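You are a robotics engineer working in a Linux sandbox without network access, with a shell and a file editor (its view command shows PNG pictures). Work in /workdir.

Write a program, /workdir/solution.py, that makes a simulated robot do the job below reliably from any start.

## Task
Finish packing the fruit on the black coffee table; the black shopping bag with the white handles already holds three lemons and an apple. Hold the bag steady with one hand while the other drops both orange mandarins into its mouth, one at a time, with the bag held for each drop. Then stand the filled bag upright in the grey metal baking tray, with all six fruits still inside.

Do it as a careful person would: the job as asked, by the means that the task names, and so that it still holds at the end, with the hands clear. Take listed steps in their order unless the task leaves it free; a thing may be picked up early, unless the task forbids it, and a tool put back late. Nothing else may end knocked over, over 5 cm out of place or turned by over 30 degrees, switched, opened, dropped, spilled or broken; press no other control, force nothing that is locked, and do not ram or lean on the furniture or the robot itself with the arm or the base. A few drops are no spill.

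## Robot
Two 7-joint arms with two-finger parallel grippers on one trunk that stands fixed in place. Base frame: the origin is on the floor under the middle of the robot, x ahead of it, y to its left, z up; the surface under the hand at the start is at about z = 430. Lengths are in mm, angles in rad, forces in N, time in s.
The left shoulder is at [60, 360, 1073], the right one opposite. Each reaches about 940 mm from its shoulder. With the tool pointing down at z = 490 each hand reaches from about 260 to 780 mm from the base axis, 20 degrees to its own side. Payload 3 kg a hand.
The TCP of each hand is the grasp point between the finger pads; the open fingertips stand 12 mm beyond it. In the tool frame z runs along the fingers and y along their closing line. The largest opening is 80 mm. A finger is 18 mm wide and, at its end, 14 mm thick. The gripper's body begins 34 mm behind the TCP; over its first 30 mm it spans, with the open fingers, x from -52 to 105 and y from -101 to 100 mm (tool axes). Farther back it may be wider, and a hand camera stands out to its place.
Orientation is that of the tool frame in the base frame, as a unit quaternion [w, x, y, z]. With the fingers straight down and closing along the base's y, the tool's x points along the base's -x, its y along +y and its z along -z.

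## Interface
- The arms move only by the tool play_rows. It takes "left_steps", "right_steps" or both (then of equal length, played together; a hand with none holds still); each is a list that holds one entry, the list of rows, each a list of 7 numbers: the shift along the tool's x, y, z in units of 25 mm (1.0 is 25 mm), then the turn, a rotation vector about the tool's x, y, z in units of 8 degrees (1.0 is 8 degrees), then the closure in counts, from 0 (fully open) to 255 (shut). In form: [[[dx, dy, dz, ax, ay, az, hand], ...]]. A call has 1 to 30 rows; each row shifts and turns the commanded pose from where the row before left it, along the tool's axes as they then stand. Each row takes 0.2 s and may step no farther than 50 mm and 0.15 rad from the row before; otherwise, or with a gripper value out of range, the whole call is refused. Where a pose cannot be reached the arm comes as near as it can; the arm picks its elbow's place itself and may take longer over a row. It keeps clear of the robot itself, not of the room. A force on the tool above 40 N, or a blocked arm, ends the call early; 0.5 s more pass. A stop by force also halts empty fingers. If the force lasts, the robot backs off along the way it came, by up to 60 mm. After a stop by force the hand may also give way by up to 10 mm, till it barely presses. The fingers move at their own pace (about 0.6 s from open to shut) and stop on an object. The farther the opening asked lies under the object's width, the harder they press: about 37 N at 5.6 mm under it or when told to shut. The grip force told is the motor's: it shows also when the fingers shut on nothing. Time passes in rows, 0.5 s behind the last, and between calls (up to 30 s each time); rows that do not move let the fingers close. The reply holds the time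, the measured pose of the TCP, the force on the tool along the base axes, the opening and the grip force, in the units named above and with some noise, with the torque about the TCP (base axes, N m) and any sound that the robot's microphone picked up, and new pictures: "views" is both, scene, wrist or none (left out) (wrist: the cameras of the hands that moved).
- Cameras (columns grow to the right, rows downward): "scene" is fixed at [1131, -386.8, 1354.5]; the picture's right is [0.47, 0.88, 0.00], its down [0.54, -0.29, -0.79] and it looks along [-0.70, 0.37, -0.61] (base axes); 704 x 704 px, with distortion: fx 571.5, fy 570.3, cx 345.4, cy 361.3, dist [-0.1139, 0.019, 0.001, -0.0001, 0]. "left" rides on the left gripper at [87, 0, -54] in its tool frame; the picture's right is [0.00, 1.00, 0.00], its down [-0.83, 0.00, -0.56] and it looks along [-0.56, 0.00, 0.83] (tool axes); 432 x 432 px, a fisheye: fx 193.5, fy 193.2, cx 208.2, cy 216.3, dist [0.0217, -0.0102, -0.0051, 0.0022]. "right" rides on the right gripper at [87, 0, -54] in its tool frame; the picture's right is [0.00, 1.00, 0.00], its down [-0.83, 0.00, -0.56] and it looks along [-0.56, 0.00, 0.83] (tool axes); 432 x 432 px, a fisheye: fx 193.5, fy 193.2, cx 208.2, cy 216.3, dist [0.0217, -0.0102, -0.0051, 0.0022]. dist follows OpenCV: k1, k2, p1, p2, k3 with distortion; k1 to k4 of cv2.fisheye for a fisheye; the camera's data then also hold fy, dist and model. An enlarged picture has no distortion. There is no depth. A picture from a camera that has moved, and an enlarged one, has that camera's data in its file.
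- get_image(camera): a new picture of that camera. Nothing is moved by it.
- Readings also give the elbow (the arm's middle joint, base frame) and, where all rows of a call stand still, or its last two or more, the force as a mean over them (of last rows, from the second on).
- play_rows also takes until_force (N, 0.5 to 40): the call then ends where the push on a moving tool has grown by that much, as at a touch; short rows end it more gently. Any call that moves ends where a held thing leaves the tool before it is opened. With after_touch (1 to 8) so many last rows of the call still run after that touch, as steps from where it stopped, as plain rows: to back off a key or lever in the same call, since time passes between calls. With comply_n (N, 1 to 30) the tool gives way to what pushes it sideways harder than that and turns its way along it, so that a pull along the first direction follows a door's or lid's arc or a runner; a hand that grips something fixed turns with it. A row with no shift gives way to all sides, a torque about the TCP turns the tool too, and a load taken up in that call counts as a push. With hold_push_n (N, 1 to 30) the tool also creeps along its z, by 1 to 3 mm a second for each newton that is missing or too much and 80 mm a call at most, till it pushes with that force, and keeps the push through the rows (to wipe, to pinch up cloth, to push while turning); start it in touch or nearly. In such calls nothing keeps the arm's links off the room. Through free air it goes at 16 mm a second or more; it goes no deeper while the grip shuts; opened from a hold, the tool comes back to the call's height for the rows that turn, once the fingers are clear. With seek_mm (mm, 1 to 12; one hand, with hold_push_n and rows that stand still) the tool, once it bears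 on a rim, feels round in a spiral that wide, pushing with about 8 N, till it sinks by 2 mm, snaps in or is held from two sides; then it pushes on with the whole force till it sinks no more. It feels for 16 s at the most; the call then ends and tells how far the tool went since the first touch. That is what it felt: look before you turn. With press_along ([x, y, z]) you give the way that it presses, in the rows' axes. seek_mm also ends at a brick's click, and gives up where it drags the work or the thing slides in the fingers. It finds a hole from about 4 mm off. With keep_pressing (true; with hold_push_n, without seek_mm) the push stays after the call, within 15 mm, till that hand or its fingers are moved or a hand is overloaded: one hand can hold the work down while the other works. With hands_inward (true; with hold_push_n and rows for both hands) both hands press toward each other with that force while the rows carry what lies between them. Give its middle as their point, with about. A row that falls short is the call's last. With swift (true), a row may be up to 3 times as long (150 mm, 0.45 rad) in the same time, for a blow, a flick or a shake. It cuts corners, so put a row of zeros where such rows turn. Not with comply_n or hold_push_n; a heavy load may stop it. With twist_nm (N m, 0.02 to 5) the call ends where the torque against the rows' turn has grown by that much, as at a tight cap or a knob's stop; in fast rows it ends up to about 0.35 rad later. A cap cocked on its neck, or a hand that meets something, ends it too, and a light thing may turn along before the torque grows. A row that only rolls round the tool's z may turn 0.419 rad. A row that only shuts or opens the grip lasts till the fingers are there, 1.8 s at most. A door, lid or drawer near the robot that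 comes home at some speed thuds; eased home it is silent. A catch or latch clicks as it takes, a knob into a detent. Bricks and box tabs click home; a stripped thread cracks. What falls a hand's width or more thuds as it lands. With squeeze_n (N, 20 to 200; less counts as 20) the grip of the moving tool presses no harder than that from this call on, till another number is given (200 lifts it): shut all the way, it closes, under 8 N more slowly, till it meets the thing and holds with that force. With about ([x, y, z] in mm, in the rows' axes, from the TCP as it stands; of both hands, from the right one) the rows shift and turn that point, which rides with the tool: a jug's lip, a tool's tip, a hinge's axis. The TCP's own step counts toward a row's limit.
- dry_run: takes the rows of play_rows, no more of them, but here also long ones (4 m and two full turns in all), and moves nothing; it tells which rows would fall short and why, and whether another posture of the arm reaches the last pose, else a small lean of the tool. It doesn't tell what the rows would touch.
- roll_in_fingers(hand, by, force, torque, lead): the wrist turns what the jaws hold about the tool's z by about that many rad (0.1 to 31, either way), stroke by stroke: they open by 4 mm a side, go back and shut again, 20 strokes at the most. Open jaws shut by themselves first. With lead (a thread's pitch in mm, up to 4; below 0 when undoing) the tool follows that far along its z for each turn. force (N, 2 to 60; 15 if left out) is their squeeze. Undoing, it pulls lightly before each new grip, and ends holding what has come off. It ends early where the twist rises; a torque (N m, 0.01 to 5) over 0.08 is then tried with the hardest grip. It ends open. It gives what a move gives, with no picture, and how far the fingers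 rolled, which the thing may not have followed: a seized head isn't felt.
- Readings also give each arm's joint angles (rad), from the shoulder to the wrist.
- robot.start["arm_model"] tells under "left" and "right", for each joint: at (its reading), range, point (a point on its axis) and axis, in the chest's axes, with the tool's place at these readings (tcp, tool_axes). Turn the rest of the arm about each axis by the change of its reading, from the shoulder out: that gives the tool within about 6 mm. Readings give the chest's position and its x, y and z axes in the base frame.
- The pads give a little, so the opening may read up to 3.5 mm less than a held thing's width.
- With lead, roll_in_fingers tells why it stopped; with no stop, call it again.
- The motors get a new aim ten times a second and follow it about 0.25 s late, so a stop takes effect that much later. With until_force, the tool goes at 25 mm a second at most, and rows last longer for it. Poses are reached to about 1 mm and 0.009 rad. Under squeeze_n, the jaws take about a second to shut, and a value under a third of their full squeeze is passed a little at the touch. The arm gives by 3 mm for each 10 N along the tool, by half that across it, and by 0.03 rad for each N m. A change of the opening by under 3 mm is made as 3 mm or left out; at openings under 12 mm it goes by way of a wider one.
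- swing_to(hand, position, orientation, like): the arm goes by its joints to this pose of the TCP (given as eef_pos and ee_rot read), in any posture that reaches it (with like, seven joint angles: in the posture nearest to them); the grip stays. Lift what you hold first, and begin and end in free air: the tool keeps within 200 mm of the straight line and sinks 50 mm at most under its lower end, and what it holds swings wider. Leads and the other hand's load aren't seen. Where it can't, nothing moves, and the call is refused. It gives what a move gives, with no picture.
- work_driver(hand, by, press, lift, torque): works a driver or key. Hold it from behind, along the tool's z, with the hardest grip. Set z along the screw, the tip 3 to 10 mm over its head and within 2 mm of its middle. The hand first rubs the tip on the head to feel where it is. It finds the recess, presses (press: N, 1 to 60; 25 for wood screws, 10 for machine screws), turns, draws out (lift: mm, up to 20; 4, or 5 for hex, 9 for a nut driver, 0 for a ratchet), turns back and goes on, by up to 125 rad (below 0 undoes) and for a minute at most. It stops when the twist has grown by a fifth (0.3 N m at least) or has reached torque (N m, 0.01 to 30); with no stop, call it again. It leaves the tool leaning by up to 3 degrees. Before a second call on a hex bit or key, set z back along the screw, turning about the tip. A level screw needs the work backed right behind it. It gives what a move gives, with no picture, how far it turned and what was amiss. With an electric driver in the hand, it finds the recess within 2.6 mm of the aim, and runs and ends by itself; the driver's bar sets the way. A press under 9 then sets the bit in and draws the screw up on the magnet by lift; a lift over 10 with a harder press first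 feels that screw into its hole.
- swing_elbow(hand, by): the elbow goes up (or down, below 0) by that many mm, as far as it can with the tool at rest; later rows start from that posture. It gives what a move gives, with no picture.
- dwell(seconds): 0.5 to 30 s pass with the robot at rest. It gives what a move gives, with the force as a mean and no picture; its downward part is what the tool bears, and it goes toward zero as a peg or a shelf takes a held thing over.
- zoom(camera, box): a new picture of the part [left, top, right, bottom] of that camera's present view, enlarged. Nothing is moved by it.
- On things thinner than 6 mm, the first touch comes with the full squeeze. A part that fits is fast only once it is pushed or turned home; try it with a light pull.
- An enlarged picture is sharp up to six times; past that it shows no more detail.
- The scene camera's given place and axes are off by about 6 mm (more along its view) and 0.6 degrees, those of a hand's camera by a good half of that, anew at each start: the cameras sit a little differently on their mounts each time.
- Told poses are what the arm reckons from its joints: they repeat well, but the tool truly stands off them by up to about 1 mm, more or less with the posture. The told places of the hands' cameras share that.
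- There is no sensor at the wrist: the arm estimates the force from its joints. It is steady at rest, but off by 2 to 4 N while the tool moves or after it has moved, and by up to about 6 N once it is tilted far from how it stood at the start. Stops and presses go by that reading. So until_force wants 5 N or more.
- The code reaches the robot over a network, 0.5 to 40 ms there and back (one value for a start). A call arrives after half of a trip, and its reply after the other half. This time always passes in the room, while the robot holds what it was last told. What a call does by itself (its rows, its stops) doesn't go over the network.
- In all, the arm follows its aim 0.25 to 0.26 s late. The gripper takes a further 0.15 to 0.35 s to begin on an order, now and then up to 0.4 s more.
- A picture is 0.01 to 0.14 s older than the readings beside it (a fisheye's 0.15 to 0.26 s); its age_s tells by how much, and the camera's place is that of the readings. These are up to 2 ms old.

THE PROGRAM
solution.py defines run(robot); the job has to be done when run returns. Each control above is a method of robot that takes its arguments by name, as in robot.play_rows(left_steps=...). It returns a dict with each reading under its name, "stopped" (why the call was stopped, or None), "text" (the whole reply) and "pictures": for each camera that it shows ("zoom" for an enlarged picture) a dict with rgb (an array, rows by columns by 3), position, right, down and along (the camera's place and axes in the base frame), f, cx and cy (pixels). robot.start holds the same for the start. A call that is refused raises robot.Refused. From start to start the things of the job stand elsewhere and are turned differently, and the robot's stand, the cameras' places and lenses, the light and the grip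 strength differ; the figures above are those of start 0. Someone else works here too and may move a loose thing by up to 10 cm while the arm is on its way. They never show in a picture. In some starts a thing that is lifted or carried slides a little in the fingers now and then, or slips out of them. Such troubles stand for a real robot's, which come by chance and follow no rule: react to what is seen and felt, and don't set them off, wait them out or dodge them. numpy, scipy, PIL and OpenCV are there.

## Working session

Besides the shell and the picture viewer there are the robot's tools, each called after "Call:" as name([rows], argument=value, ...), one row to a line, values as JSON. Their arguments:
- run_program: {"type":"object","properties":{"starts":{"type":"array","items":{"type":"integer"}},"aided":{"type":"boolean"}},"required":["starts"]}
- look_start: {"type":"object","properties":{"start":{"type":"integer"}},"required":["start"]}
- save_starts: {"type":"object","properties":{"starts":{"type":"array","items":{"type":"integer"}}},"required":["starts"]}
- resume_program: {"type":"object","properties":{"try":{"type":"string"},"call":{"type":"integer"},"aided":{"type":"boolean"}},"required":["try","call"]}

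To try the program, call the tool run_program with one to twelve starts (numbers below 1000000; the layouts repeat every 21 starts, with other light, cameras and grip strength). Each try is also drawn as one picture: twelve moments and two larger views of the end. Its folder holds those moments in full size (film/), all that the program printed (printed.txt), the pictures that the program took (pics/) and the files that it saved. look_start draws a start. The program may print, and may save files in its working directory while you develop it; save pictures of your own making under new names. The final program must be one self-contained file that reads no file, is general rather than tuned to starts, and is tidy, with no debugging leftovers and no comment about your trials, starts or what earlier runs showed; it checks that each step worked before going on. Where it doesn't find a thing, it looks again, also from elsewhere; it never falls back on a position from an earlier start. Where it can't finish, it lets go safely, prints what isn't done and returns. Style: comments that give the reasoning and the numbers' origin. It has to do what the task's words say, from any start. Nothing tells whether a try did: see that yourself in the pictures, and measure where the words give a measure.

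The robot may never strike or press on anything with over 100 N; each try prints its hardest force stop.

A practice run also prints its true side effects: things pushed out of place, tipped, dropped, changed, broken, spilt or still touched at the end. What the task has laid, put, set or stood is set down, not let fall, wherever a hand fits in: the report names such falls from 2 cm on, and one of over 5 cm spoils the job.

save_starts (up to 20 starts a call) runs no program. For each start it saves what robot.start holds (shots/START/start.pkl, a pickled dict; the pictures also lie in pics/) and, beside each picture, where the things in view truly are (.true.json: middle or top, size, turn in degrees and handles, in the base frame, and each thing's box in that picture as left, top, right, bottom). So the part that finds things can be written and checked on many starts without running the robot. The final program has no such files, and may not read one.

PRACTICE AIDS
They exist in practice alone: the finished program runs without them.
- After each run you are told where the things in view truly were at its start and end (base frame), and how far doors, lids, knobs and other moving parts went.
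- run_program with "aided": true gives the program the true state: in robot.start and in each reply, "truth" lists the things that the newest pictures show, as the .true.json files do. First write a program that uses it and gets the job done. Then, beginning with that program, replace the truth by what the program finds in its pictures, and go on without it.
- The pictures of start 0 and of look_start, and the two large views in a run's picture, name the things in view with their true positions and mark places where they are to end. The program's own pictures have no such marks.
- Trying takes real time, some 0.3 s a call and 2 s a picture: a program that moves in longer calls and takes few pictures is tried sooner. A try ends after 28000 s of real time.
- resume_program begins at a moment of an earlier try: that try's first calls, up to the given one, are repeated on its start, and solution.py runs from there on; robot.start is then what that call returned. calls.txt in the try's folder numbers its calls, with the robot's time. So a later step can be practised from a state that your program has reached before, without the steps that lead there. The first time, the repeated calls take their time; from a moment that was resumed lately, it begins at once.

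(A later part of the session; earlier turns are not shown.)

```bash
cd /workdir/dev; cat p2_see.py | head -520
```

```text
# ---------------------------------------------------------------- seeing

class View:
    """A fisheye picture of a hand camera, and which of its pixels the robot itself leaves free."""

    def __init__(self, picture, hiding_balls):
        self.eye = np.array(picture["position"], float)
        self.axes = np.array([picture[name] for name in ("right", "down", "along")], float)
        self.focal = np.array([picture["f"], picture["fy"]])
        self.centre = np.array([picture["cx"], picture["cy"]])
        self.lens = np.array(picture["dist"], float)
        red, green, blue = cv2.split(cv2.GaussianBlur(picture["rgb"].astype(np.float32), (0, 0), 0.6))
        # Ratios and logarithms ignore the exposure; the offsets keep the grain of black from counting.
        self.maps = {
            "white": np.log(np.maximum(1.5 * blue - 0.5 * red, 0) + 30),    # wood counts as dark
            "dark": -2 * np.log((red + green + blue) / 3 + 10),
            "warm": np.clip((red - blue) / (red + blue + 30) * 6 - 0.7, 0, 1),  # fruit and wood are 1
            "pale": (blue > 0.7 * red) & (blue > 110),
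        }
        height, width = red.shape
        self.free = np.zeros((height, width), np.uint8)
        cv2.circle(self.free, (width // 2, height // 2), width // 2 - 3, 1, -1)
        angles = np.linspace(0, 2 * np.pi, 12, endpoint=False)
        for *middle, radius in hiding_balls:
            if (middle - self.eye) @ self.axes[2] > 0:
                circle = np.c_[np.cos(angles), np.sin(angles)] @ self.across(middle)
                self.cover(self.free, middle + radius * circle)

    def across(self, point):
        """Two directions at right angles to the line of sight to a point."""
        return np.linalg.svd([point - self.eye])[2][1:]

    def project(self, points):
        local = (points - self.eye) @ self.axes.T
        radius = np.hypot(local[..., 0], local[..., 1]) + 1e-9
        angle = np.arctan2(radius, local[..., 2])
        # The lens formula holds within the picture only, which ends at about 1.1 rad.
        bent = angle * np.polyval(np.r_[self.lens[::-1], 1], np.minimum(angle, 1.3) ** 2)
        return (self.centre + self.focal * local[..., :2] * (bent / radius)[..., None]).astype(np.float32)

    def cover(self, mask, points):
        """Clear the mask over the outline of a convex body."""
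        cv2.fillConvexPoly(mask, cv2.convexHull(self.project(points).astype(np.int32)), 0)

    def sample(self, name, points, bag=None):
        """A measure at a 2-d array of points; nan where the robot, or the bag if given, hides them."""
        free = self.free.copy()
        for part in BAG_PARTS if bag else ():
            self.cover(free, bag.to_base(part))
        image = np.where(free > 0, self.maps[name], np.nan).astype(np.float32)
        return cv2.remap(image, self.project(points), None, cv2.INTER_LINEAR, borderValue=np.nan)


class Placed:
    """A thing's pose: x, y and z of the middle of its foot, its turn, and its lean about x and y."""

    def __init__(self, pose):
        self.pose = np.array(pose, float)
        self.foot, self.yaw, self.lean = self.pose[:3], self.pose[3], np.hypot(*self.pose[4:])
        self.frame = rotation([*self.pose[4:], 0]) @ turn("z", self.yaw)

    def to_base(self, points):
        return np.asarray(points) @ self.frame.T + self.foot

    def to_own(self, points):
        return (points - self.foot) @ self.frame

    def shifted(self, along_x):
        return Placed([*self.to_base([along_x, 0, 0]), *self.pose[3:]])

    def reversed(self):
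        return Placed(self.pose + [0, 0, 0, np.pi, 0, 0])

    def outside(self, points, half):
        """How far points lie outside a rectangle about the foot, seen from above (inside: below 0)."""
        beyond = np.abs(self.to_own(points)[..., :2]) - half
        return np.linalg.norm(np.maximum(beyond, 0), axis=-1) + np.minimum(beyond.max(-1), 0)


def wire(*lines):
    """Middles and directions of the pieces of some polylines."""
    lines = [np.array(line, float) for line in lines]
    return (np.vstack([(line[1:] + line[:-1]) / 2 for line in lines]),
            np.vstack([unit(np.diff(line, axis=0)) for line in lines]))


def outline(half, height, pieces=8, corner=0.0):
    """The sides of a level rectangle as polylines, anticlockwise, stopping short of its corners."""
    x, y = half
    sides = [np.linspace((x, corner - y, height), (x, y - corner, height), pieces + 1),
             np.linspace((x - corner, y, height), (corner - x, y, height), pieces + 1)]
    return sides + [side * [-1, -1, 1] for side in sides]


ARCHES = [np.array([(HANDLE_SHIFT + u, side * HANDLE_Y, z) for u, z in
                    [(-u, z) for u, z in ARCH] + [(0, BAR_HEIGHT)] + ARCH[::-1]]) for side in (-1, 1)]
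HANDLE_WIRE = wire(*ARCHES)
TRAY_WIRE = wire(*outline(TRAY_RIM, TRAY_RIM_HEIGHT, 10, 16))
# Convex parts that hide what lies behind the bag, grown by what its pose may be off.
BAG_PARTS = [np.vstack(outline(BAG_HALF + 4, 0) + outline(BAG_HALF + 4, BAG_HEIGHT + 3))] + [
    np.vstack([arch + 11 * way for way in np.vstack([np.eye(3), -np.eye(3)])]) for arch in ARCHES]

CELL = 4.0
# Ground plan of all that the hands can reach.
GRID = np.stack(np.meshgrid(np.arange(120, 1080, CELL), np.arange(-720, 720, CELL), indexing="ij"), -1)


def level(height):
    """The ground plan's points at a height over the table."""
    return np.dstack([GRID, np.full(GRID.shape[:2], TABLE_Z + height)])


def disc(radius, hole=-1):
    span = np.arange(-int(radius / CELL), int(radius / CELL) + 1) * CELL
    distance = np.hypot(*np.meshgrid(span, span))
    return ((distance <= radius) & (distance > hole)).astype(np.uint8)


def mean_of_seen(stack, unseen):
    seen = np.isfinite(stack)
    return np.where(seen.any(0), np.nansum(stack, 0) / np.maximum(seen.sum(0), 1), unseen)


def search(plans, points, allowed=True):
    """The few level poses at which a model's points, each on its own ground plan, gather the most."""
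    margin = int(np.abs(points[:, :2]).max() * 1.5 / CELL)
    padded = [np.pad(plan.astype(np.float32), margin) for plan in plans]
    rows, columns = GRID.shape[:2]
    found = []
    for yaw in np.radians(np.arange(-90, 90, 3)):
        cells = np.round(points @ turn("z", yaw).T / CELL).astype(int) + margin
        score = allowed * sum(plan[i:i + rows, j:j + columns] for (i, j, _), plan in zip(cells, padded))
        best = np.unravel_index(score.argmax(), score.shape)
        found.append((score[best], [*GRID[best], TABLE_Z, yaw, 0, 0]))
    poses = []
    for _, pose in sorted(found, reverse=True):
        if all(np.hypot(pose[0] - other[0], pose[1] - other[1]) > 25 for other in poses):
            poses.append(pose)
    return [Placed(pose) for pose in poses[:4]]


def search_wire(views, name, points, width, room):
    """Poses on the table at which a wire model lies on lines that are thinner than twice `width`."""
    heights = np.round(points[:, 2] / 5) * 5
    lines = {}
    for height in set(heights):
        stack = []
        for view in views:
            plan = view.sample(name, level(height), room.bag)
            thin = cv2.morphologyEx(np.nan_to_num(plan, nan=-20), cv2.MORPH_TOPHAT, disc(width))
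            stack.append(np.where(np.isfinite(plan), np.minimum(thin, 0.8), np.nan))
        lines[height] = cv2.GaussianBlur(mean_of_seen(np.array(stack), 0.0), (0, 0), 0.8)
    on_table = room.table.outside(level(0), TABLE_HALF) < -40 if room.table else True
    return search([lines[height] for height in heights], points, on_table)


Fit = namedtuple("Fit", "placed share visible")


def fit_wire(views, name, model, half_width, guess, spread, bag=None, lone=0.0):
    """Move a wire model onto the middles of the lines that it shows as; `spread` ties it to the guess.

    A line's first edge alone counts as if a second one had `lone` times its strength. Gives the
    pose, the share of the model's visible pieces that met a line, and their number.
    """
    points, directions = model
    placed = guess
    for reach in (12, 7, 5, 5):
        span = np.arange(-reach - half_width - 2, reach + half_width + 3)
        middles = placed.to_base(points)
        normals, lines, weights = [], [], []
        for view in views:
            normal = unit(np.cross(middles - view.eye, directions @ placed.frame.T))
            profile = view.sample(name, middles[:, None] + span[:, None] * normal[:, None], bag)
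            slope = profile[:, 4:] - profile[:, :-4]
            # A line needs both its edges: a rise before its middle and a fall behind it.
            rise, fall = np.maximum(slope[:, :-2 * half_width], 0), np.maximum(-slope[:, 2 * half_width:], 0)
            lines.append(np.sqrt(rise * np.maximum(fall, lone * rise)))
            normals.append(normal)
            weights.append(250 / np.maximum(np.linalg.norm(middles - view.eye, axis=1), 200))
        seen = np.isfinite(np.array(lines)[..., reach])
        normals, lines = np.array(normals), np.nan_to_num(lines)
        offsets, strengths = lines.argmax(-1) - reach, lines.max(-1) * seen
        weights = np.array(weights) ** 2 * np.minimum(strengths / 0.3, 1)

        def residuals(pose):
            misses = (normals * (Placed(pose).to_base(points) - middles)).sum(-1) - offsets
            return np.r_[(weights * np.arcsinh(misses / 2)).ravel(), (pose - guess.pose) / spread]

        placed = Placed(least_squares(residuals, placed.pose, x_scale=spread, max_nfev=15).x)
    met = (strengths > 0.08) & (np.abs(offsets) < reach)
    visible = seen.any(0).sum()
    return Fit(placed, met.any(0).sum() / max(visible, 1), visible)


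def good(fit, least_visible):
    """Chance lines meet up to two thirds of a model's pieces; the real thing meets nearly all."""
    return fit.share >= 0.8 and fit.visible >= least_visible


def best_fit(fits):
    return max(fits, key=lambda fit: fit.share ** 3 * fit.visible)


def fit_bag(views, guess, lean_spread=0.15):
    spread = [60, 60, 15, 0.3, lean_spread, lean_spread]
    return fit_wire(views, "white", HANDLE_WIRE, int(HANDLE_RADIUS), guess, spread)


def find_bag(views, room):
    """The best fit of the bag's white handles. It may be the wrong way round: see rim_evidence."""
    guesses = search_wire(views, "white", HANDLE_WIRE[0] - [HANDLE_SHIFT, 0, 0], 16, room._replace(bag=None))
    guesses = [guess.shifted(-HANDLE_SHIFT) for guess in guesses]
    return best_fit(fit_bag(views, guess) for guess in ([room.bag] if room.bag else []) + guesses)


def upright(views, bag):
    """The pose fitted anew as an upright one, with the handles in the same place."""
    top = bag.to_base([0, 0, BAR_HEIGHT])
    return fit_bag(views, Placed([top[0], top[1], top[2] - BAR_HEIGHT, bag.yaw, 0, 0]), 1e-4).placed


def other_way_round(bag):
    """The other pose of the bag that has its handles in the same place."""
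    return bag.shifted(2 * HANDLE_SHIFT).reversed()


def rim_evidence(views, bag):
    """How clearly the rims of both long walls show as edges where this pose puts them."""
    evidence = 0
    for view, rim in itertools.product(views, outline(BAG_HALF - 3, BAG_HEIGHT, 24, 28)[::2]):
        across = np.outer(np.arange(-7, 8), [1, 0, 0])
        profile = mean_of_seen(view.sample("dark", bag.to_base(rim[:, None] + across)), np.nan)
        bend = np.abs(profile[6:] + profile[:-6] - 2 * profile[3:-3]).max()
        # Grain alone bends the profile by about 0.02, a rim by 0.2 or more; a hidden one is undecided.
        evidence += np.log(np.clip(np.nan_to_num(bend, nan=0.06), 0.02, 0.2))
    return evidence


def fit_tray(views, guess, bag):
    level_guess = Placed([*guess.foot[:2], TABLE_Z, guess.yaw, 0, 0])
    # The height is left free by what a camera may be off along its view. The band's inner edge,
    # against the bright metal, counts alone too: its outer one may be lost against the table.
    return fit_wire(views, "dark", TRAY_WIRE, 4, level_guess, [30, 30, 6, 0.3, 1e-4, 1e-4], bag, 0.3)


def find_tray(views, room):
    """The best fit of the dark band of the tray's rim; its long side lies along its y."""
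    guesses = ([room.tray] if room.tray else []) + search_wire(views, "dark", TRAY_WIRE[0], 12, room)
    return best_fit(fit_tray(views, guess, room.bag) for guess in guesses)


def find_table(views, bag):
    """The table top: a rectangle of its size with wooden floor just outside it and none inside."""
    wood = mean_of_seen(np.array([view.sample("warm", level(0), bag) for view in views]), 0.5) - 0.5
    outer, inner = (wire(*outline(TABLE_HALF + band, 0))[0] for band in (12, -12))
    return search([wood] * len(outer) + [-wood] * len(inner), np.vstack([outer, inner]))[0]


def find_clutter(views, table, bag, tray):
    """Distance plan to pale things on the table. A lamp's glare is pale from one place only."""
    plans = np.array([view.sample("pale", level(CLUTTER_HEIGHT - 35), bag) for view in views])
    pale = (np.nansum(plans, 0) > 1.5) & (mean_of_seen(plans, 0) > 0.7)
    pale &= (table.outside(level(0), TABLE_HALF) < 30) & (tray.outside(level(0), TRAY_HALF) > 0)
    pale = cv2.morphologyEx(pale.astype(np.uint8), cv2.MORPH_CLOSE, disc(12))
    pale = cv2.morphologyEx(pale, cv2.MORPH_OPEN, disc(20))
    return np.minimum(cv2.distanceTransform(1 - pale, cv2.DIST_L2, 5), 100) * CELL


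def centre_fruit(view, guess, bag=None):
    """The middle of the mandarin near a guess, or None unless a patch of its size shows whole."""
    span = np.arange(-48, 49, 1.5)
    flat = np.stack(np.meshgrid(span, span), -1)
    radius = np.linalg.norm(flat, axis=-1)
    middle = np.array(guess, float)
    for _ in range(6):
        across = view.across(middle)
        patch = view.sample("warm", middle + flat @ across, bag)
        blob = (patch > 0.5) & (radius < 36)
        if not blob.any():
            return None
        # On a steep line of sight its known height says how far away it is; on a flat one, the guess.
        sight = middle + flat[blob].mean(0) @ across - view.eye
        weighted = sight * [1, 1, 5]
        middle = view.eye + sight * (weighted @ (guess - view.eye)) / (weighted @ sight)
    whole = np.isfinite(patch[radius < 27]).mean() > 0.9
    filled = mean_of_seen(patch[radius < 24], 0) > 0.75
    # A strip of floor runs on through the ring; a second mandarin fills a fifth of it at most.
    alone = mean_of_seen(patch[(radius > 38) & (radius < 46)], 1) < 0.22
    if not (whole and filled and alone):
        return None
    narrow, wide = np.sqrt(np.linalg.eigvalsh(np.cov(flat[blob].T)))
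    return np.array([*middle[:2], FRUIT_Z]) if wide < 1.5 * narrow else None    # from the side, 60 by 48


def find_mandarins(views, table, bag):
    """Middles of the warm, round patches on the table, each from the nearest view that shows it whole."""
    inner, ring = (kernel / kernel.sum() for kernel in (disc(20), disc(68, 48)))
    on_table = table.outside(level(0), TABLE_HALF) < -10
    sightings = []
    for view in views:
        plan = np.nan_to_num(view.sample("warm", level(FRUIT_Z - TABLE_Z), bag))
        score = (cv2.filter2D(plan, -1, inner) - cv2.filter2D(plan, -1, ring)) * on_table
        while score.max() > 0.45:
            peak = GRID[np.unravel_index(score.argmax(), score.shape)]
            score[np.linalg.norm(GRID - peak, axis=-1) < 45] = 0
            middle = centre_fruit(view, [*peak, FRUIT_Z], bag)
            if middle is not None and table.outside(middle, TABLE_HALF) < -15:
                sightings.append((np.linalg.norm(middle - view.eye), middle))
    found = []
    for _, middle in sorted(sightings, key=lambda sighting: sighting[0]):
        if all(np.linalg.norm(middle - other) > 40 for other in found):
            found.append(middle)
    return found



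def count_fruit(view, bag):
    """How many warm patches of a fruit's size show on the bag's floor."""
    step = 2.0
    spans = [np.arange(-half - 8, half + 8, step) for half in BAG_HALF]
    floor = np.stack(np.meshgrid(*spans, FRUIT_RADIUS, indexing="ij"), -1)[:, :, 0]
    warm = np.pad(view.sample("warm", bag.to_base(floor)) > 0.5, 1).astype(np.uint8)
    # A lamp's glare leaves holes in them.
    for hole in cv2.findContours(warm, cv2.RETR_LIST, cv2.CHAIN_APPROX_NONE)[0]:
        if cv2.contourArea(hole) * step ** 2 < 400:
            cv2.drawContours(warm, [hole], 0, 1, -1)
    # Each fruit is taken away with the largest circle that fits it. Half a fruit still holds a
    # circle of radius 14; a lemon's tips, which are left over, do not.
    for count in itertools.count():
        _, radius, _, middle = cv2.minMaxLoc(cv2.distanceTransform(warm, cv2.DIST_L2, 5))
        if radius * step < 14:
            return count
        cv2.circle(warm, middle, int(radius + 7 / step), 0, -1)
```

```bash
cd /workdir/dev; cat p3_plan.py
```

```text
# ---------------------------------------------------------------- planning
# A tool pose is a 3 x 4 array: the tool's axes as columns, then the TCP. Every action has the same
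# form: the arm swings to a pose at travel height, in the posture that the action needs, goes down
# along straight lines, and comes back the same way.

TRAVEL_Z = 930.0        # a swing may sink by 50; a held mandarin then still clears the handles by 40
HOVER = 100.0           # a hand stops this far before a grip, to look
STAND_FRONT, STAND_Z = 190.0, (675.0, 745.0)    # the plate that carries the arms
SWIVELS = (0.0, -0.6, 0.6)


def make_poses(positions, frames):
    return np.concatenate([frames, np.broadcast_to(positions, frames.shape[:-1])[..., None]], -1)


def moved(poses, shift):
    return make_poses(poses[..., 3] + shift, poses[..., :3])


def backed_off(poses, distance):
    """The poses drawn back along the fingers."""
    return moved(poses, -distance * poses[..., 2])


def descents(*stops):
    """Paths (..., stop, 3, 4) from travel height straight down to the first stop, and on."""
    rise = np.maximum(TRAVEL_Z - stops[0][..., 2, 3], 0)
    return np.stack([moved(stops[0], rise[..., None] * [0, 0, 1]), *stops], -3)


def subdivide(paths, length, angle):
    """The paths in steps of at most so many mm and rad, as many for each, without their start."""
    steps = []
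    stops = np.moveaxis(paths, -3, 0)
    for start, end in zip(stops, stops[1:]):
        way = end[..., 3] - start[..., 3]
        twist = rotation_vector(end[..., :3] @ start[..., :3].swapaxes(-1, -2))
        count = max(np.linalg.norm(way, axis=-1).max() / length, np.linalg.norm(twist, axis=-1).max() / angle)
        for part in np.linspace(0, 1, int(np.ceil(count)) + 1)[1:]:
            steps.append(make_poses(start[..., 3] + part * way, rotation(part * twist) @ start[..., :3]))
    return np.stack(steps or [stops[-1]], -3)


def combinations(*values):
    """All combinations of some lists of numbers, one array for each list."""
    return np.array(list(itertools.product(*values)), float).T


def over(flat_distance, height):
    """Distance to an upright prism, from that to its ground plan and the height over its top."""
    both = np.hypot(np.maximum(flat_distance, 0), np.maximum(height, 0))
    return both + np.minimum(np.maximum(flat_distance, height), 0)


def gap_between(balls, others):
    """Least gap between two sets of balls, for any leading shapes that broadcast."""
    first, second = balls[..., :3], others[..., :3]
    squares = ((first ** 2).sum(-1)[..., :, None] + (second ** 2).sum(-1)[..., None, :]
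               - 2 * first @ second.swapaxes(-1, -2))
    return (np.sqrt(np.abs(squares)) - balls[..., :, None, 3] - others[..., None, :, 3]).min((-1, -2))


class Room(namedtuple("Room", "table bag tray clutter mandarins other_arm", defaults=[None] * 4 + [(), None])):
    """What is known to be in an arm's way."""

    def without(self, mandarin):
        return self._replace(mandarins=[other for other in self.mandarins
                                        if np.linalg.norm(other - mandarin) > FRUIT_RADIUS])

    def clutter_distance(self, points):
        cells = np.round((points[..., :2] - GRID[0, 0]) / CELL).astype(int)
        cells = np.clip(cells, 0, np.array(GRID.shape[:2]) - 1)
        return self.clutter[cells[..., 0], cells[..., 1]]

    def clearance(self, balls):
        """Least gap between an arm's balls and all this."""
        middles, radii = balls[..., :3], balls[..., 3]
        x, z = middles[..., 0], middles[..., 2]
        # The table's height is known far better than any place on it, so less room is needed there.
        gaps = [z - TABLE_Z + 10, over(x - STAND_FRONT, np.abs(z - np.mean(STAND_Z)) - np.ptp(STAND_Z) / 2)]
        gaps += [np.linalg.norm(middles - mandarin, axis=-1) - FRUIT_RADIUS for mandarin in self.mandarins]
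        if self.bag:
            wall = np.abs(self.bag.outside(middles, BAG_HALF - 2)) - 2
            gaps.append(over(wall, self.bag.to_own(middles)[..., 2] - BAG_HEIGHT))
        if self.tray:
            rim = np.abs(self.tray.outside(middles, TRAY_HALF - 5)) - 5
            gaps.append(over(rim, z - TABLE_Z - TRAY_HEIGHT) + 4)
            gaps.append(over(self.clutter_distance(middles), z - TABLE_Z - CLUTTER_HEIGHT))
        gap = (np.min(gaps, 0) - radii).min(-1)
        if self.bag:
            handles = np.insert(self.bag.to_base(np.vstack(ARCHES)), 3, HANDLE_RADIUS, axis=1)
            gap = np.minimum(gap, gap_between(balls, handles))
        if self.other_arm is not None:
            gap = np.minimum(gap, gap_between(balls, self.other_arm) - 15)
        return gap


def crowding(gap, least, easy):
    """Cost of a gap: none from `easy` up, 1 at `least`, endless below that."""
    return np.where(gap < least, np.inf, (np.maximum(easy - gap, 0) / (easy - least)) ** 2)


def strain(arm, joints, miss, room):
    """Cost of postures: for being near things, near a joint's limit or near a straight elbow."""
    to_limits = np.minimum(joints - arm.limits[:, 0], arm.limits[:, 1] - joints)
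    # Far down on the table the shoulder (joint 1) has to go to its limit; the others never need to.
    cost = (3 * crowding(room.clearance(arm.balls(joints)), 8, 35) + crowding(to_limits[..., 1], -0.01, 0.12)
            + 2 * crowding(np.delete(to_limits, 1, -1).min(-1), 0.08, 0.4)
            + crowding(joints[..., 3], 0.62, 1.1))     # the elbow is straight at 0.47
    return np.where(miss < 2, cost, np.inf)


def rehearse(arm, joints, paths, room):
    """Follow tool paths in the model. Gives each one's worst strain and its joints at every step."""
    steps = subdivide(paths, 45, 0.2)
    track = np.repeat(joints[:, None], steps.shape[1] + 1, 1)
    worst = np.zeros(len(paths))
    for index in range(steps.shape[1]):
        alive = np.isfinite(worst)
        if not alive.any():
            break
        now = before = track[alive, index]
        for _ in range(4):
            now, miss = arm.step(now, steps[alive, index])
        # Where a joint races, the wrist is flipping over, and the real arm may go another way.
        cost = strain(arm, now, miss, room) + 2 * crowding(-np.abs(now - before).max(1), -0.5, -0.25)
        worst[alive] = np.maximum(worst[alive], cost)
        track[alive, index + 1] = now
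    return worst, track


Options = namedtuple("Options", "index cost top bottom")


def weigh(arm, joints, paths, costs, room, keep=60):
    """The best ways down some paths, each with its cost and its postures at the top and the bottom."""
    goals = paths[:, -1]
    # Most are ruled out by the hand's bulk at the goal alone, which needs no joints.
    shape = np.vstack([finger_balls(80), HAND_BALLS])
    middles = goals[:, None, :, 3] + shape[:, :3] @ goals[..., :3].swapaxes(1, 2)
    balls = np.dstack([middles, np.broadcast_to(shape[:, 3], middles.shape[:2])])
    at_goal = costs + 3 * crowding(room.clearance(balls), 8, 35)
    index = np.argsort(at_goal)[:min(np.isfinite(at_goal).sum(), 900)]
    if not len(index):
        return Options(index, np.zeros(0), np.zeros((0, 7)), np.zeros((0, 7)))
    bottom, miss = arm.solve(goals[np.tile(index, len(SWIVELS))], np.repeat(SWIVELS, len(index)))
    index = np.tile(index, len(SWIVELS))
    # Plain postures and short swings are preferred: they are the easiest to foretell.
    cost = costs[index] + 0.2 * (bottom[:, [2, 4]] ** 2).sum(1) + 0.08 * np.abs(bottom - joints).sum(1)
    at_goal = strain(arm, bottom, miss, room)
    order = np.argsort(cost + at_goal)[:keep]
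    index, cost, bottom, at_goal = index[order], cost[order], bottom[order], at_goal[order]
    on_the_way, track = rehearse(arm, bottom, paths[index, ::-1], room)
    top = track[:, -1]
    swing = joints + np.linspace(0.1, 1, 10)[:, None, None] * (top - joints)
    cost += np.maximum(at_goal, on_the_way) + 3 * crowding(room.clearance(arm.balls(swing)).min(0), 8, 45)
    order = np.argsort(cost)[:np.isfinite(cost).sum()]
    return Options(index[order], cost[order], top[order], bottom[order])


Plan = namedtuple("Plan", "cost path top bottom")


def best_plan(arm, joints, paths, costs, room):
    options = weigh(arm, joints, paths, costs, room)
    if not len(options.index):
        return None
    return Plan(options.cost[0], paths[options.index[0]], options.top[0], options.bottom[0])


def tool_frames(spin, pitch, roll):
    """Tool frames from angles in deg: pitch is about the closing line, roll across it."""
    spin, pitch, roll = np.radians([spin, pitch, roll])
    return turn("z", spin) @ turn("x", roll) @ turn("y", pitch) @ DOWN


def plan_pick(arm, joints, room, mandarin, up_in_tool=(0, 0, -1)):
    """A path to the hover pose and on around a mandarin, with the tool best tilted as given."""
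    away = (mandarin - arm.shoulder)[:2]
    if np.linalg.norm(away) > 695:
        return None
    spin, pitch, roll = combinations(range(0, 360, 12), range(-40, 41, 8), (-8, 0, 8))
    frames = tool_frames(spin, pitch, roll)
    # The TCP goes 3 above the equator, so that the fingertips stay off the table. At the end of
    # the arm's reach (680) it stays up to 4 higher and 4 nearer; the pads still span the equator.
    short = np.clip((np.linalg.norm(away) - 665) / 4, 0, 4)
    grips = make_poses(mandarin + [*(-short * unit(away)), 3 + short], frames)
    costs = 2 * ((frames[:, 2] - up_in_tool) ** 2).sum(1) + (roll / 16) ** 2
    return best_plan(arm, joints, descents(backed_off(grips, HOVER), grips), costs, room.without(mandarin))


def plan_drop(arm, joints, room):
    """A path to a pose low over the half of the bag's mouth that the holding hand leaves free."""
    away_x, away_y = -np.sign(room.bag.to_own(room.other_arm[:2, :3].mean(0))[:2])
    x, y, height, lean_x, lean_y, spin = combinations((20, 38), (0, 25, 50), (35, 60, 90), (15, 30, 45, 60),
                                                      (-15, 0, 15, 30), range(0, 360, 30))
    frames = room.bag.frame @ tool_frames(0 * x, away_x * lean_x, -away_y * lean_y) @ turn("z", np.radians(spin))
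    drops = make_poses(room.bag.to_base(np.c_[away_x * x, away_y * y, BAG_HEIGHT + height]), frames)
    # With a level closing line the mandarin falls straight, instead of rolling off the lower finger.
    costs = height / 60 + (lean_x / 60) ** 2 + (y / 50) ** 2 + (frames[:, 2, 1] / 0.4) ** 2
    return best_plan(arm, joints, descents(backed_off(drops, HOVER), drops), costs, room)


def plan_look(arm, joints, room, eye, spins):
    """A path that brings the camera to a place, or near it, looking down, at one of some spins (rad)."""
    spin, pitch, back, up = combinations(np.degrees(spins), (32, 16), (0, 70, 140), (0, 60))
    frames = tool_frames(spin, pitch, 0 * spin)
    eyes = eye + np.outer(up, [0, 0, 1]) + np.outer(back, unit((arm.shoulder - eye) * [1, 1, 0]))
    looks = make_poses(eyes - frames @ CAMERA_AT, frames)
    return best_plan(arm, joints, descents(looks), (32 - pitch) / 30 + back / 70 + up / 100, room)


def plan_hold(arm, joints, room, wall):
    """A path onto the rim of one long wall, towards the end on the arm's own side.

    A flat wall gives a firm pinch. A round handle does not, and pinching it crumples the bag.
    """
    end = np.sign(room.bag.to_own(arm.shoulder * [1, 3, 1])[1])
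    along, lean, spin = combinations(range(10, 61, 10), range(-12, 31, 6), (90, -90))
    frames = room.bag.frame @ turn("x", -end * np.radians(lean)) @ tool_frames(spin, 0 * spin, 0 * spin)
    # 12 under the rim the pads lie wholly on the wall, and the palm stays 22 over it.
    places = np.outer(along, [0, end, 0]) + [wall * WALL_X, 0, BAG_HEIGHT - 12]
    grips = make_poses(room.bag.to_base(places), frames)
    # The further the wrist, some 200 up, stands out from the bag's middle, the more room the other hand has.
    costs = (140 - along - 200 * np.radians(lean)) / 20
    return best_plan(arm, joints, descents(backed_off(grips, HOVER), grips), costs, room)


# The bag is carried with shut fingers round each handle's bar: behind the pads they leave a gap, from
# 14 to 26 behind the TCP, that holds the bar like a ring and so cannot let it slip.
RING_DEPTH = 20.0
# Which bar, where along it, which way round, and the tool's tilts (deg) at the way's start and end.
Ring = namedtuple("Ring", "side along flip first_lean last_lean last_pitch")


def ring_poses(ring, places, parts):
    """Poses (..., place, 3, 4) of a hand round a bar. It turns about the bar as the way goes on."""
    poses = []
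    for place, part in zip(places, parts):
        lean = ring.first_lean + part * (ring.last_lean - ring.first_lean)
        frames = tool_frames(0 * lean, part * ring.last_pitch, -ring.side * lean) @ turn("z", np.pi * ring.flip)
        bar = np.stack([ring.along, ring.side * HANDLE_Y, BAR_HEIGHT + 0 * lean], -1)
        poses.append(backed_off(make_poses(place.to_base(bar), place.frame @ frames), -RING_DEPTH))
    return np.stack(poses, -3)


def plan_way(room, start, end):
    """Cost and poses of the bag's way, turning early or late, straight or on a bow.

    It goes as low as the things under it allow, so that it has no way to fall if a grip fails.
    """
    part = np.linspace(0, 1, 11)
    shell = np.vstack(outline(BAG_HALF, 0))
    sideways = unit(np.cross([0, 0, 1], end.foot - start.foot))
    best = np.inf, None
    for (begin, finish), bow in itertools.product(((0, 1), (0, 0.6), (0.3, 0.8), (0.5, 1)), (0, -50, 50)):
        feet = start.foot + np.outer(part, end.foot - start.foot) + np.outer(bow * np.sin(np.pi * part), sideways)
        yaws = start.yaw + (end.yaw - start.yaw) * np.clip((part - begin) / (finish - begin), 0, 1)
        places = [Placed([x, y, TABLE_Z, yaw, 0, 0]) for (x, y, _), yaw in zip(feet, yaws)]
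        swept = np.array([place.to_base(shell) for place in places[1:]])
        # The clutter's plan is drawn about 10 too large.
        gap = min(room.clutter_distance(swept).min() + 10, swept[..., 0].min() - STAND_FRONT)
        over_fruit = any(place.outside(mandarin, BAG_HALF) < FRUIT_RADIUS + 12
                         for place in places[1:] for mandarin in room.mandarins)
        height = TABLE_Z + 15 + (2 * (FRUIT_Z - TABLE_Z) if over_fruit else TRAY_HEIGHT)
        cost = crowding(gap, 8, 50) + over_fruit + abs(bow) / 200 + 0.1 * (1 - finish + begin)
        if cost < best[0]:
            best = cost, [Placed([*place.foot[:2], height, *place.pose[3:]]) for place in places]
    return best


def ring_options(arm, joints, room, side, along, way):
    """The best rings that one arm can keep along a way, each with its plan and the arm's balls in time."""
    leans = (-30, -15, 0, 15, 30, 45)
    starts = combinations([side], [along], (0, 1), leans, [0], [0])
    grips = ring_poses(Ring(*starts), [room.bag], [0])[:, 0]
    # The palm ends closer to the bar than any clearance allows, so the last 12 are left unchecked.
    paths = descents(backed_off(grips, HOVER), backed_off(grips, 12))
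    down = weigh(arm, joints, paths, ((Ring(*starts).first_lean - 25) / 40) ** 2, room)
    if not len(down.index):
        return []
    # More pitch than this would bring the palm down on the bar.
    start, last_lean, last_pitch = combinations(range(len(down.index)), leans, (-18, -9, 0, 9, 18))
    down = Options(*(values[start.astype(int)] for values in down))
    rings = Ring(*starts[:4, down.index], last_lean, last_pitch)
    poses = ring_poses(rings, [room.bag, *way], np.r_[0, np.linspace(0, 1, len(way) - 1), 1])
    onward = np.concatenate([paths[down.index, -1:], poses, backed_off(poses[:, -1:], HOVER)], 1)
    costs, track = rehearse(arm, down.bottom, onward, Room())
    costs += down.cost + ((last_lean - 25) / 40) ** 2 + (last_pitch / 11) ** 2
    moments = np.linspace(0, track.shape[1] - 1, 12).astype(int)
    return [(Plan(costs[pick], paths[down.index[pick]], down.top[pick], down.bottom[pick]),
             Ring(*np.array(rings)[:, pick]), arm.balls(track[pick, moments]))
            for pick in np.argsort(costs)[:min(np.isfinite(costs).sum(), 50)]]


Carry = namedtuple("Carry", "cost end plans rings")


def plan_carry(arms, joints, room, goal, balance):
    """Rings round both handles that both arms can keep all the way to a goal, either way round.

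    `balance` is the place along the bars that lies over the middle of the bag's weight.
    """
    bag = room.bag
    nearest = wrap(goal.yaw - bag.yaw, np.pi)
    best = Carry(np.inf, None, None, None)
    # Rings that are staggered about that place still balance the bag, and help an arm that is at its reach.
    for stagger, swing, left_side in itertools.product((0, -24, 24), (nearest, nearest - np.copysign(np.pi, nearest)),
                                                       (1, -1)):
        end = Placed([*goal.foot, bag.yaw + swing, 0, 0])
        crossed = any(place.frame[1, 1] * left_side < -0.6 for place in (bag, end))
        if crossed or abs(swing) > np.radians(135) or (stagger and best.cost < 5):
            continue
        way_cost, way = plan_way(room, bag, end)
        options = [ring_options(arms[hand], joints[hand], room, left_side * SIDE[hand],
                                balance + stagger * SIDE[hand], [*way, end]) if way else [] for hand in HANDS]
        for pair in itertools.product(*options):
            plans, rings, balls = zip(*pair)
            cost = way_cost + abs(stagger) / 16 + plans[0].cost + plans[1].cost
            if cost < best.cost:
                cost += 3 * crowding(gap_between(*balls).min(), 20, 80)
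            if cost < best.cost:
                best = Carry(cost, end, dict(zip(HANDS, plans)), dict(zip(HANDS, rings)))
    return best if best.end else None
```

```bash
cd /workdir/dev; sed -n 1,300p p4_job.py
```

```text
# ---------------------------------------------------------------- moving

SQUEEZE = 20            # the least there is; it carries either load and neither dents nor crumples
TOUCH = 9               # the force reading wanders by up to 4 while the arm moves
# Openings that mean a thing is held: its thickness, less what the pads give.
HELD_WIDTH = {"mandarin": (42, 68), "rim": (1.2, 9), "handle": (-1, 5)}


class Setback(Exception):
    """A step did not work out; the job is taken up again from a fresh look."""


class Body:
    """The robot's controls, in poses instead of rows."""

    def __init__(self, robot):
        self.robot = robot
        self.reading = dict(robot.start)
        self.arms = {hand: Arm(hand, robot.start) for hand in HANDS}
        self.load = dict.fromkeys(HANDS)
        self.way_back = {hand: [] for hand in HANDS}

    def pose(self, hand):
        w, *xyz = self.reading[hand + "_ee_rot"]
        return make_poses(self.reading[hand + "_eef_pos"], Rotation.from_quat([*xyz, w]).as_matrix())

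    def joints(self, hand):
        return np.array(self.reading[hand + "_joint angles"], float)

    def width(self, hand):
        return self.reading[hand + "_gripper_width"]

    def balls(self, hand):
        return self.arms[hand].balls(self.joints(hand), self.width(hand))

    def holding(self, load):
        return [hand for hand in HANDS if self.load[hand] == load]

    def view(self, hand):
        self.reading.update(self.robot.get_image(camera=hand))
        own = self.balls(hand)[:16] + [0, 0, 0, 3]      # fingers and palm
        if self.load[hand] == "mandarin":
            own = np.vstack([own, [*self.pose(hand)[:, 3], FRUIT_RADIUS + 8]])
        return View(self.reading["pictures"][hand], np.vstack([own, self.balls(OTHER[hand]) + [0, 0, 0, 8]]))

    def rows(self, hand, steps):
        rows, before = [], self.pose(hand)
        for step in steps:
            shift = before[:, :3].T @ (step[:, 3] - before[:, 3])
            twist = rotation_vector(before[:, :3].T @ step[:, :3])
            rows.append([*map(float, shift / 25), *map(float, np.degrees(twist) / 8), 255 * bool(self.load[hand])])
            before = step
        return [rows]

    def follow(self, paths, length=35, angle=0.12, **options):
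        """Move hands together through poses, by so many mm and rad a row. Gives why it stopped, if it did."""
        hands = list(paths)
        steps = subdivide(np.array([[self.pose(hand), *paths[hand]] for hand in hands]), length, angle)
        for part in np.array_split(steps, -(-steps.shape[1] // 30), axis=1):
            rows = {hand + "_steps": self.rows(hand, own) for hand, own in zip(hands, part)}
            self.reading.update(self.robot.play_rows(**rows, **options))
            if self.reading["stopped"]:
                return self.reading["stopped"]
        return None

    def move(self, paths, length=35, angle=0.12, **options):
        """Follow paths and make sure that the hands arrived with what they held."""
        stopped = self.follow(paths, length, angle, **options)
        self.check_grips()
        if stopped:
            raise Setback(stopped)
        for hand, path in paths.items():
            if np.linalg.norm(self.pose(hand)[:, 3] - path[-1][:, 3]) > 6:
                raise Setback(f"the {hand} hand fell short")

    def enter(self, hand, plan):
        """Swing to the top of a planned path and go down to its first stop."""
        top, first = plan.path[:2]
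        *xyz, w = Rotation.from_matrix(top[:, :3]).as_quat().tolist()
        self.reading.update(self.robot.swing_to(hand=hand, position=top[:, 3].tolist(), orientation=[w, *xyz],
                                                like=plan.top.tolist()))
        self.check_grips()
        if self.reading["stopped"]:
            raise Setback(self.reading["stopped"])
        if top[2, 3] > first[2, 3]:
            self.way_back[hand] = [top]
            self.move({hand: [first]})

    def approach(self, grips):
        """Bring hands from their hover poses to grips, slowly enough to stop at a touch."""
        for hand, grip in grips.items():
            self.way_back[hand] = list(descents(backed_off(grip, HOVER))[::-1])
        self.move({hand: [backed_off(grip, HOVER * 0.7)] for hand, grip in grips.items()}, 20)
        self.move({hand: [grip] for hand, grip in grips.items()}, 5, until_force=TOUCH)

    def retreat(self, hands):
        """Go back the way the hands came: along the fingers first, or they would hook a handle."""
        paths = {hand: self.way_back[hand] for hand in hands if self.way_back[hand]}
        if len({len(path) for path in paths.values()}) > 1:
            for hand in paths:
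                self.retreat([hand])
        elif paths:
            stopped = self.follow(paths, 25)
            if not stopped:
                self.way_back.update({hand: [] for hand in paths})
            self.check_grips()
            if stopped:
                raise Setback(stopped)

    def set_grip(self, hands, load):
        """Shut hands on a load, or open them with None."""
        self.load.update(dict.fromkeys(hands, load))
        rows = {hand + "_steps": [[[0] * 6 + [255 * bool(load)]] * 4] for hand in hands}
        self.reading.update(self.robot.play_rows(**rows, squeeze_n=SQUEEZE))

    def lost(self):
        """The hands that are shut without their load between the fingers."""
        return [hand for hand, load in self.load.items()
                if load and not HELD_WIDTH[load][0] < self.width(hand) < HELD_WIDTH[load][1]]

    def check_grips(self):
        for hand in self.lost():
            raise Setback(f"the {hand} hand does not hold the {self.load[hand]}")


# ---------------------------------------------------------------- the job

LOOK_SPINS = np.radians([0, -45, 45, -90, 90, 180])
LEVEL = np.radians(3)       # the cameras' errors fake a lean up to this; on the tray's rim it is more
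TOP = [0, 0, BAR_HEIGHT]


class Job:
    def __init__(self, robot):
        self.body = Body(robot)
        self.room = Room()
        self.way_round = 0.0            # evidence so far that room.bag is the right way round
        self.inside = FRUIT_AT_START    # fruit in the bag, as last counted
        self.wanted = FRUIT_AT_END      # less, once a fruit has been searched for in vain
        self.dropper = None
        self.rings = {}
        self.balance = 0.0              # the place along the bars at which the bag hangs upright
        self.turned_back = False

    def room_for(self, hand):
        return self.room._replace(other_arm=self.body.balls(OTHER[hand]))

    def plan(self, planner, hand, *arguments):
        return planner(self.body.arms[hand], self.body.joints(hand), self.room_for(hand), *arguments)

    def act(self, planner, hand, *arguments):
        """Plan an action and go to its first stop. Gives its last pose."""
        plan = self.plan(planner, hand, *arguments)
        if plan is None:
            raise Setback(f"the {hand} arm has no free way")
        self.body.enter(hand, plan)
        return plan.path[-1]

    def bag_hand(self):
        """The hand on the bag's side."""
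        return "right" if self.room.bag and self.room.bag.foot[1] < 0 else "left"

    # ---- looking

    def look_from(self, hand, eye, spins=LOOK_SPINS):
        """The view from about a place, in a list that is empty if the hand cannot go there."""
        plan = self.plan(plan_look, hand, np.array(eye, float), spins)
        if plan is None:
            return []
        self.body.enter(hand, plan)
        view = self.body.view(hand)
        self.body.retreat([hand])
        return [view]

    def park(self, hand):
        """Go to the place high over the hand's own side, which overlooks the table."""
        plan = self.plan(plan_look, hand, np.array([520, 290 * SIDE[hand], 1100.0]), [0.0])
        if plan and np.abs(plan.top - self.body.joints(hand)).max() > 0.1:
            self.body.enter(hand, plan)

    def looks(self):
        """More and more views of the table: from both sides first, then from further places."""
        free = [hand for hand in HANDS if self.body.load[hand] != "rim"]
        for hand in free:
            self.park(hand)
        views = [self.body.view(hand) for hand in free]
        yield views
        # Between them these places see the table on all sides of the bag, wherever it stands.
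        for x, y in ((620, 0), (380, 0), (700, 250), (700, -250), (330, 450), (330, -450), (620, 500), (620, -500)):
            hand = max(free, key=lambda hand: SIDE[hand] * (y or -SIDE[self.bag_hand()]))
            views += self.look_from(hand, [x, y, 1000])
            self.park(hand)
            yield views

    def note_bag(self, bag, views):
        """Take over a sighting of the bag, keeping count of which way round it stands."""
        # Only the tray's rim can make it lean.
        if bag.lean < LEVEL or not self.near_tray(bag, 20):
            bag = upright(views, bag)
            # Its height is then that of its ground, which is known better than it is seen.
            bag = Placed([*bag.foot[:2], TABLE_Z + TRAY_FLOOR * self.near_tray(bag, 0), bag.yaw, 0, 0])
        if self.room.bag and np.cos(bag.yaw - self.room.bag.yaw) < 0:
            bag = other_way_round(bag)
        self.way_round += rim_evidence(views, bag) - rim_evidence(views, other_way_round(bag))
        if self.way_round < 0:
            bag, self.way_round = other_way_round(bag), -self.way_round
        self.room = self.room._replace(bag=bag)

    def interpret(self, views):
        """Find all the things in some views. Gives what is missing, or None."""
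        if not self.body.holding("rim"):
            fit = find_bag(views, self.room)
            if not good(fit, 14):
                return "the bag"
            self.note_bag(fit.placed, views)
        if not self.room.table:
            self.room = self.room._replace(table=find_table(views, self.room.bag))
        table, bag, tray, clutter = self.room[:4]
        fit = find_tray(views, self.room)
        # From afar a faint tray will do at first: it is measured from near by before it is used.
        if good(fit, 20) or (not tray and fit.share >= 0.6):
            if not tray or np.linalg.norm((fit.placed.foot - tray.foot)[:2]) > 15:
                tray, clutter = fit.placed, find_clutter(views, table, bag, fit.placed)
        if not tray:
            return "the tray"
        self.room = Room(table, bag, tray, clutter, find_mandarins(views, table, bag))
        return "a mandarin" if self.fruit_known() < self.wanted else None

    def fruit_known(self):
        return self.inside + len(self.room.mandarins) + len(self.body.holding("mandarin"))

    def survey(self):
        """Look over the table till everything is found. Gives the views."""
        for views in self.looks():
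            missing = self.interpret(views)
            if not missing:
                return views
        if missing != "a mandarin":
            raise Setback(f"cannot find {missing}")
        self.wanted = self.fruit_known()
        return views

    def see_bag(self, limit):
        """Look at the handles with both hands; the bag must still be where it was, within a limit."""
        views = [self.body.view(hand) for hand in HANDS]
        fit = find_bag(views, self.room)
        shift = (fit.placed.to_base(TOP) - self.room.bag.to_base(TOP))[:2]
        if np.cos(fit.placed.yaw - self.room.bag.yaw) < 0:
            shift = (other_way_round(fit.placed).to_base(TOP) - self.room.bag.to_base(TOP))[:2]
        # So near by, shade hides a part of the handles from the fit.
        if fit.share < 0.65 or fit.visible < 6 or np.linalg.norm(shift) > limit:
            raise Setback("the bag is no longer where it was")
        return fit.placed, views

    def close_in(self, grips, load):
        """From the hover poses: aim anew at the bag, go in, look once more, and shut."""
        planned_for = self.room.bag
        self.note_bag(*self.see_bag(20))
        if np.cos(self.room.bag.yaw - planned_for.yaw) < 0:
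            raise Setback("the bag stands the other way round")
        self.body.approach({hand: make_poses(self.room.bag.to_base(planned_for.to_own(grip[:, 3])),
                                             self.room.bag.frame @ planned_for.frame.T @ grip[:, :3])
                            for hand, grip in grips.items()})
        self.see_bag(15)
        self.body.set_grip(list(grips), load)
        self.body.check_grips()

    def release(self):
        hands = self.body.holding("rim") + self.body.holding("handle")
        if hands:
            for hand in hands:
                self.body.way_back[hand] = list(descents(backed_off(self.body.pose(hand), HOVER))[::-1])
            self.body.set_grip(hands, None)
            self.body.retreat(hands)

    # ---- mandarins

    def pick(self, hand, mandarin):
        grip = self.act(plan_pick, hand, mandarin)
        seen = self.see_mandarin(hand, mandarin, 25)
        self.body.approach({hand: moved(grip, seen - mandarin)})
        self.see_mandarin(hand, seen, 13)       # the open fingers leave it 12 on either side
        self.body.set_grip([hand], "mandarin")
        self.body.check_grips()
        self.room = self.room.without(seen)
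        self.body.retreat([hand])

    def see_mandarin(self, hand, expected, limit):
        seen = centre_fruit(self.body.view(hand), expected)
        if seen is None or np.linalg.norm(seen - expected) > limit:
            raise Setback("the mandarin is no longer where it was")
        return seen

    def put_down(self, hand, for_other_hand=True):
        """Set the held mandarin on a free place of the table, where the other hand reaches it too."""
        room, arms = self.room, self.body.arms
        places = level(FRUIT_Z - TABLE_Z)[::8, ::8].reshape(-1, 3)
        space = np.min([-room.table.outside(places, TABLE_HALF), room.bag.outside(places, BAG_HALF) - 20,
                        room.tray.outside(places, TRAY_HALF), room.clutter_distance(places) - 40,
```

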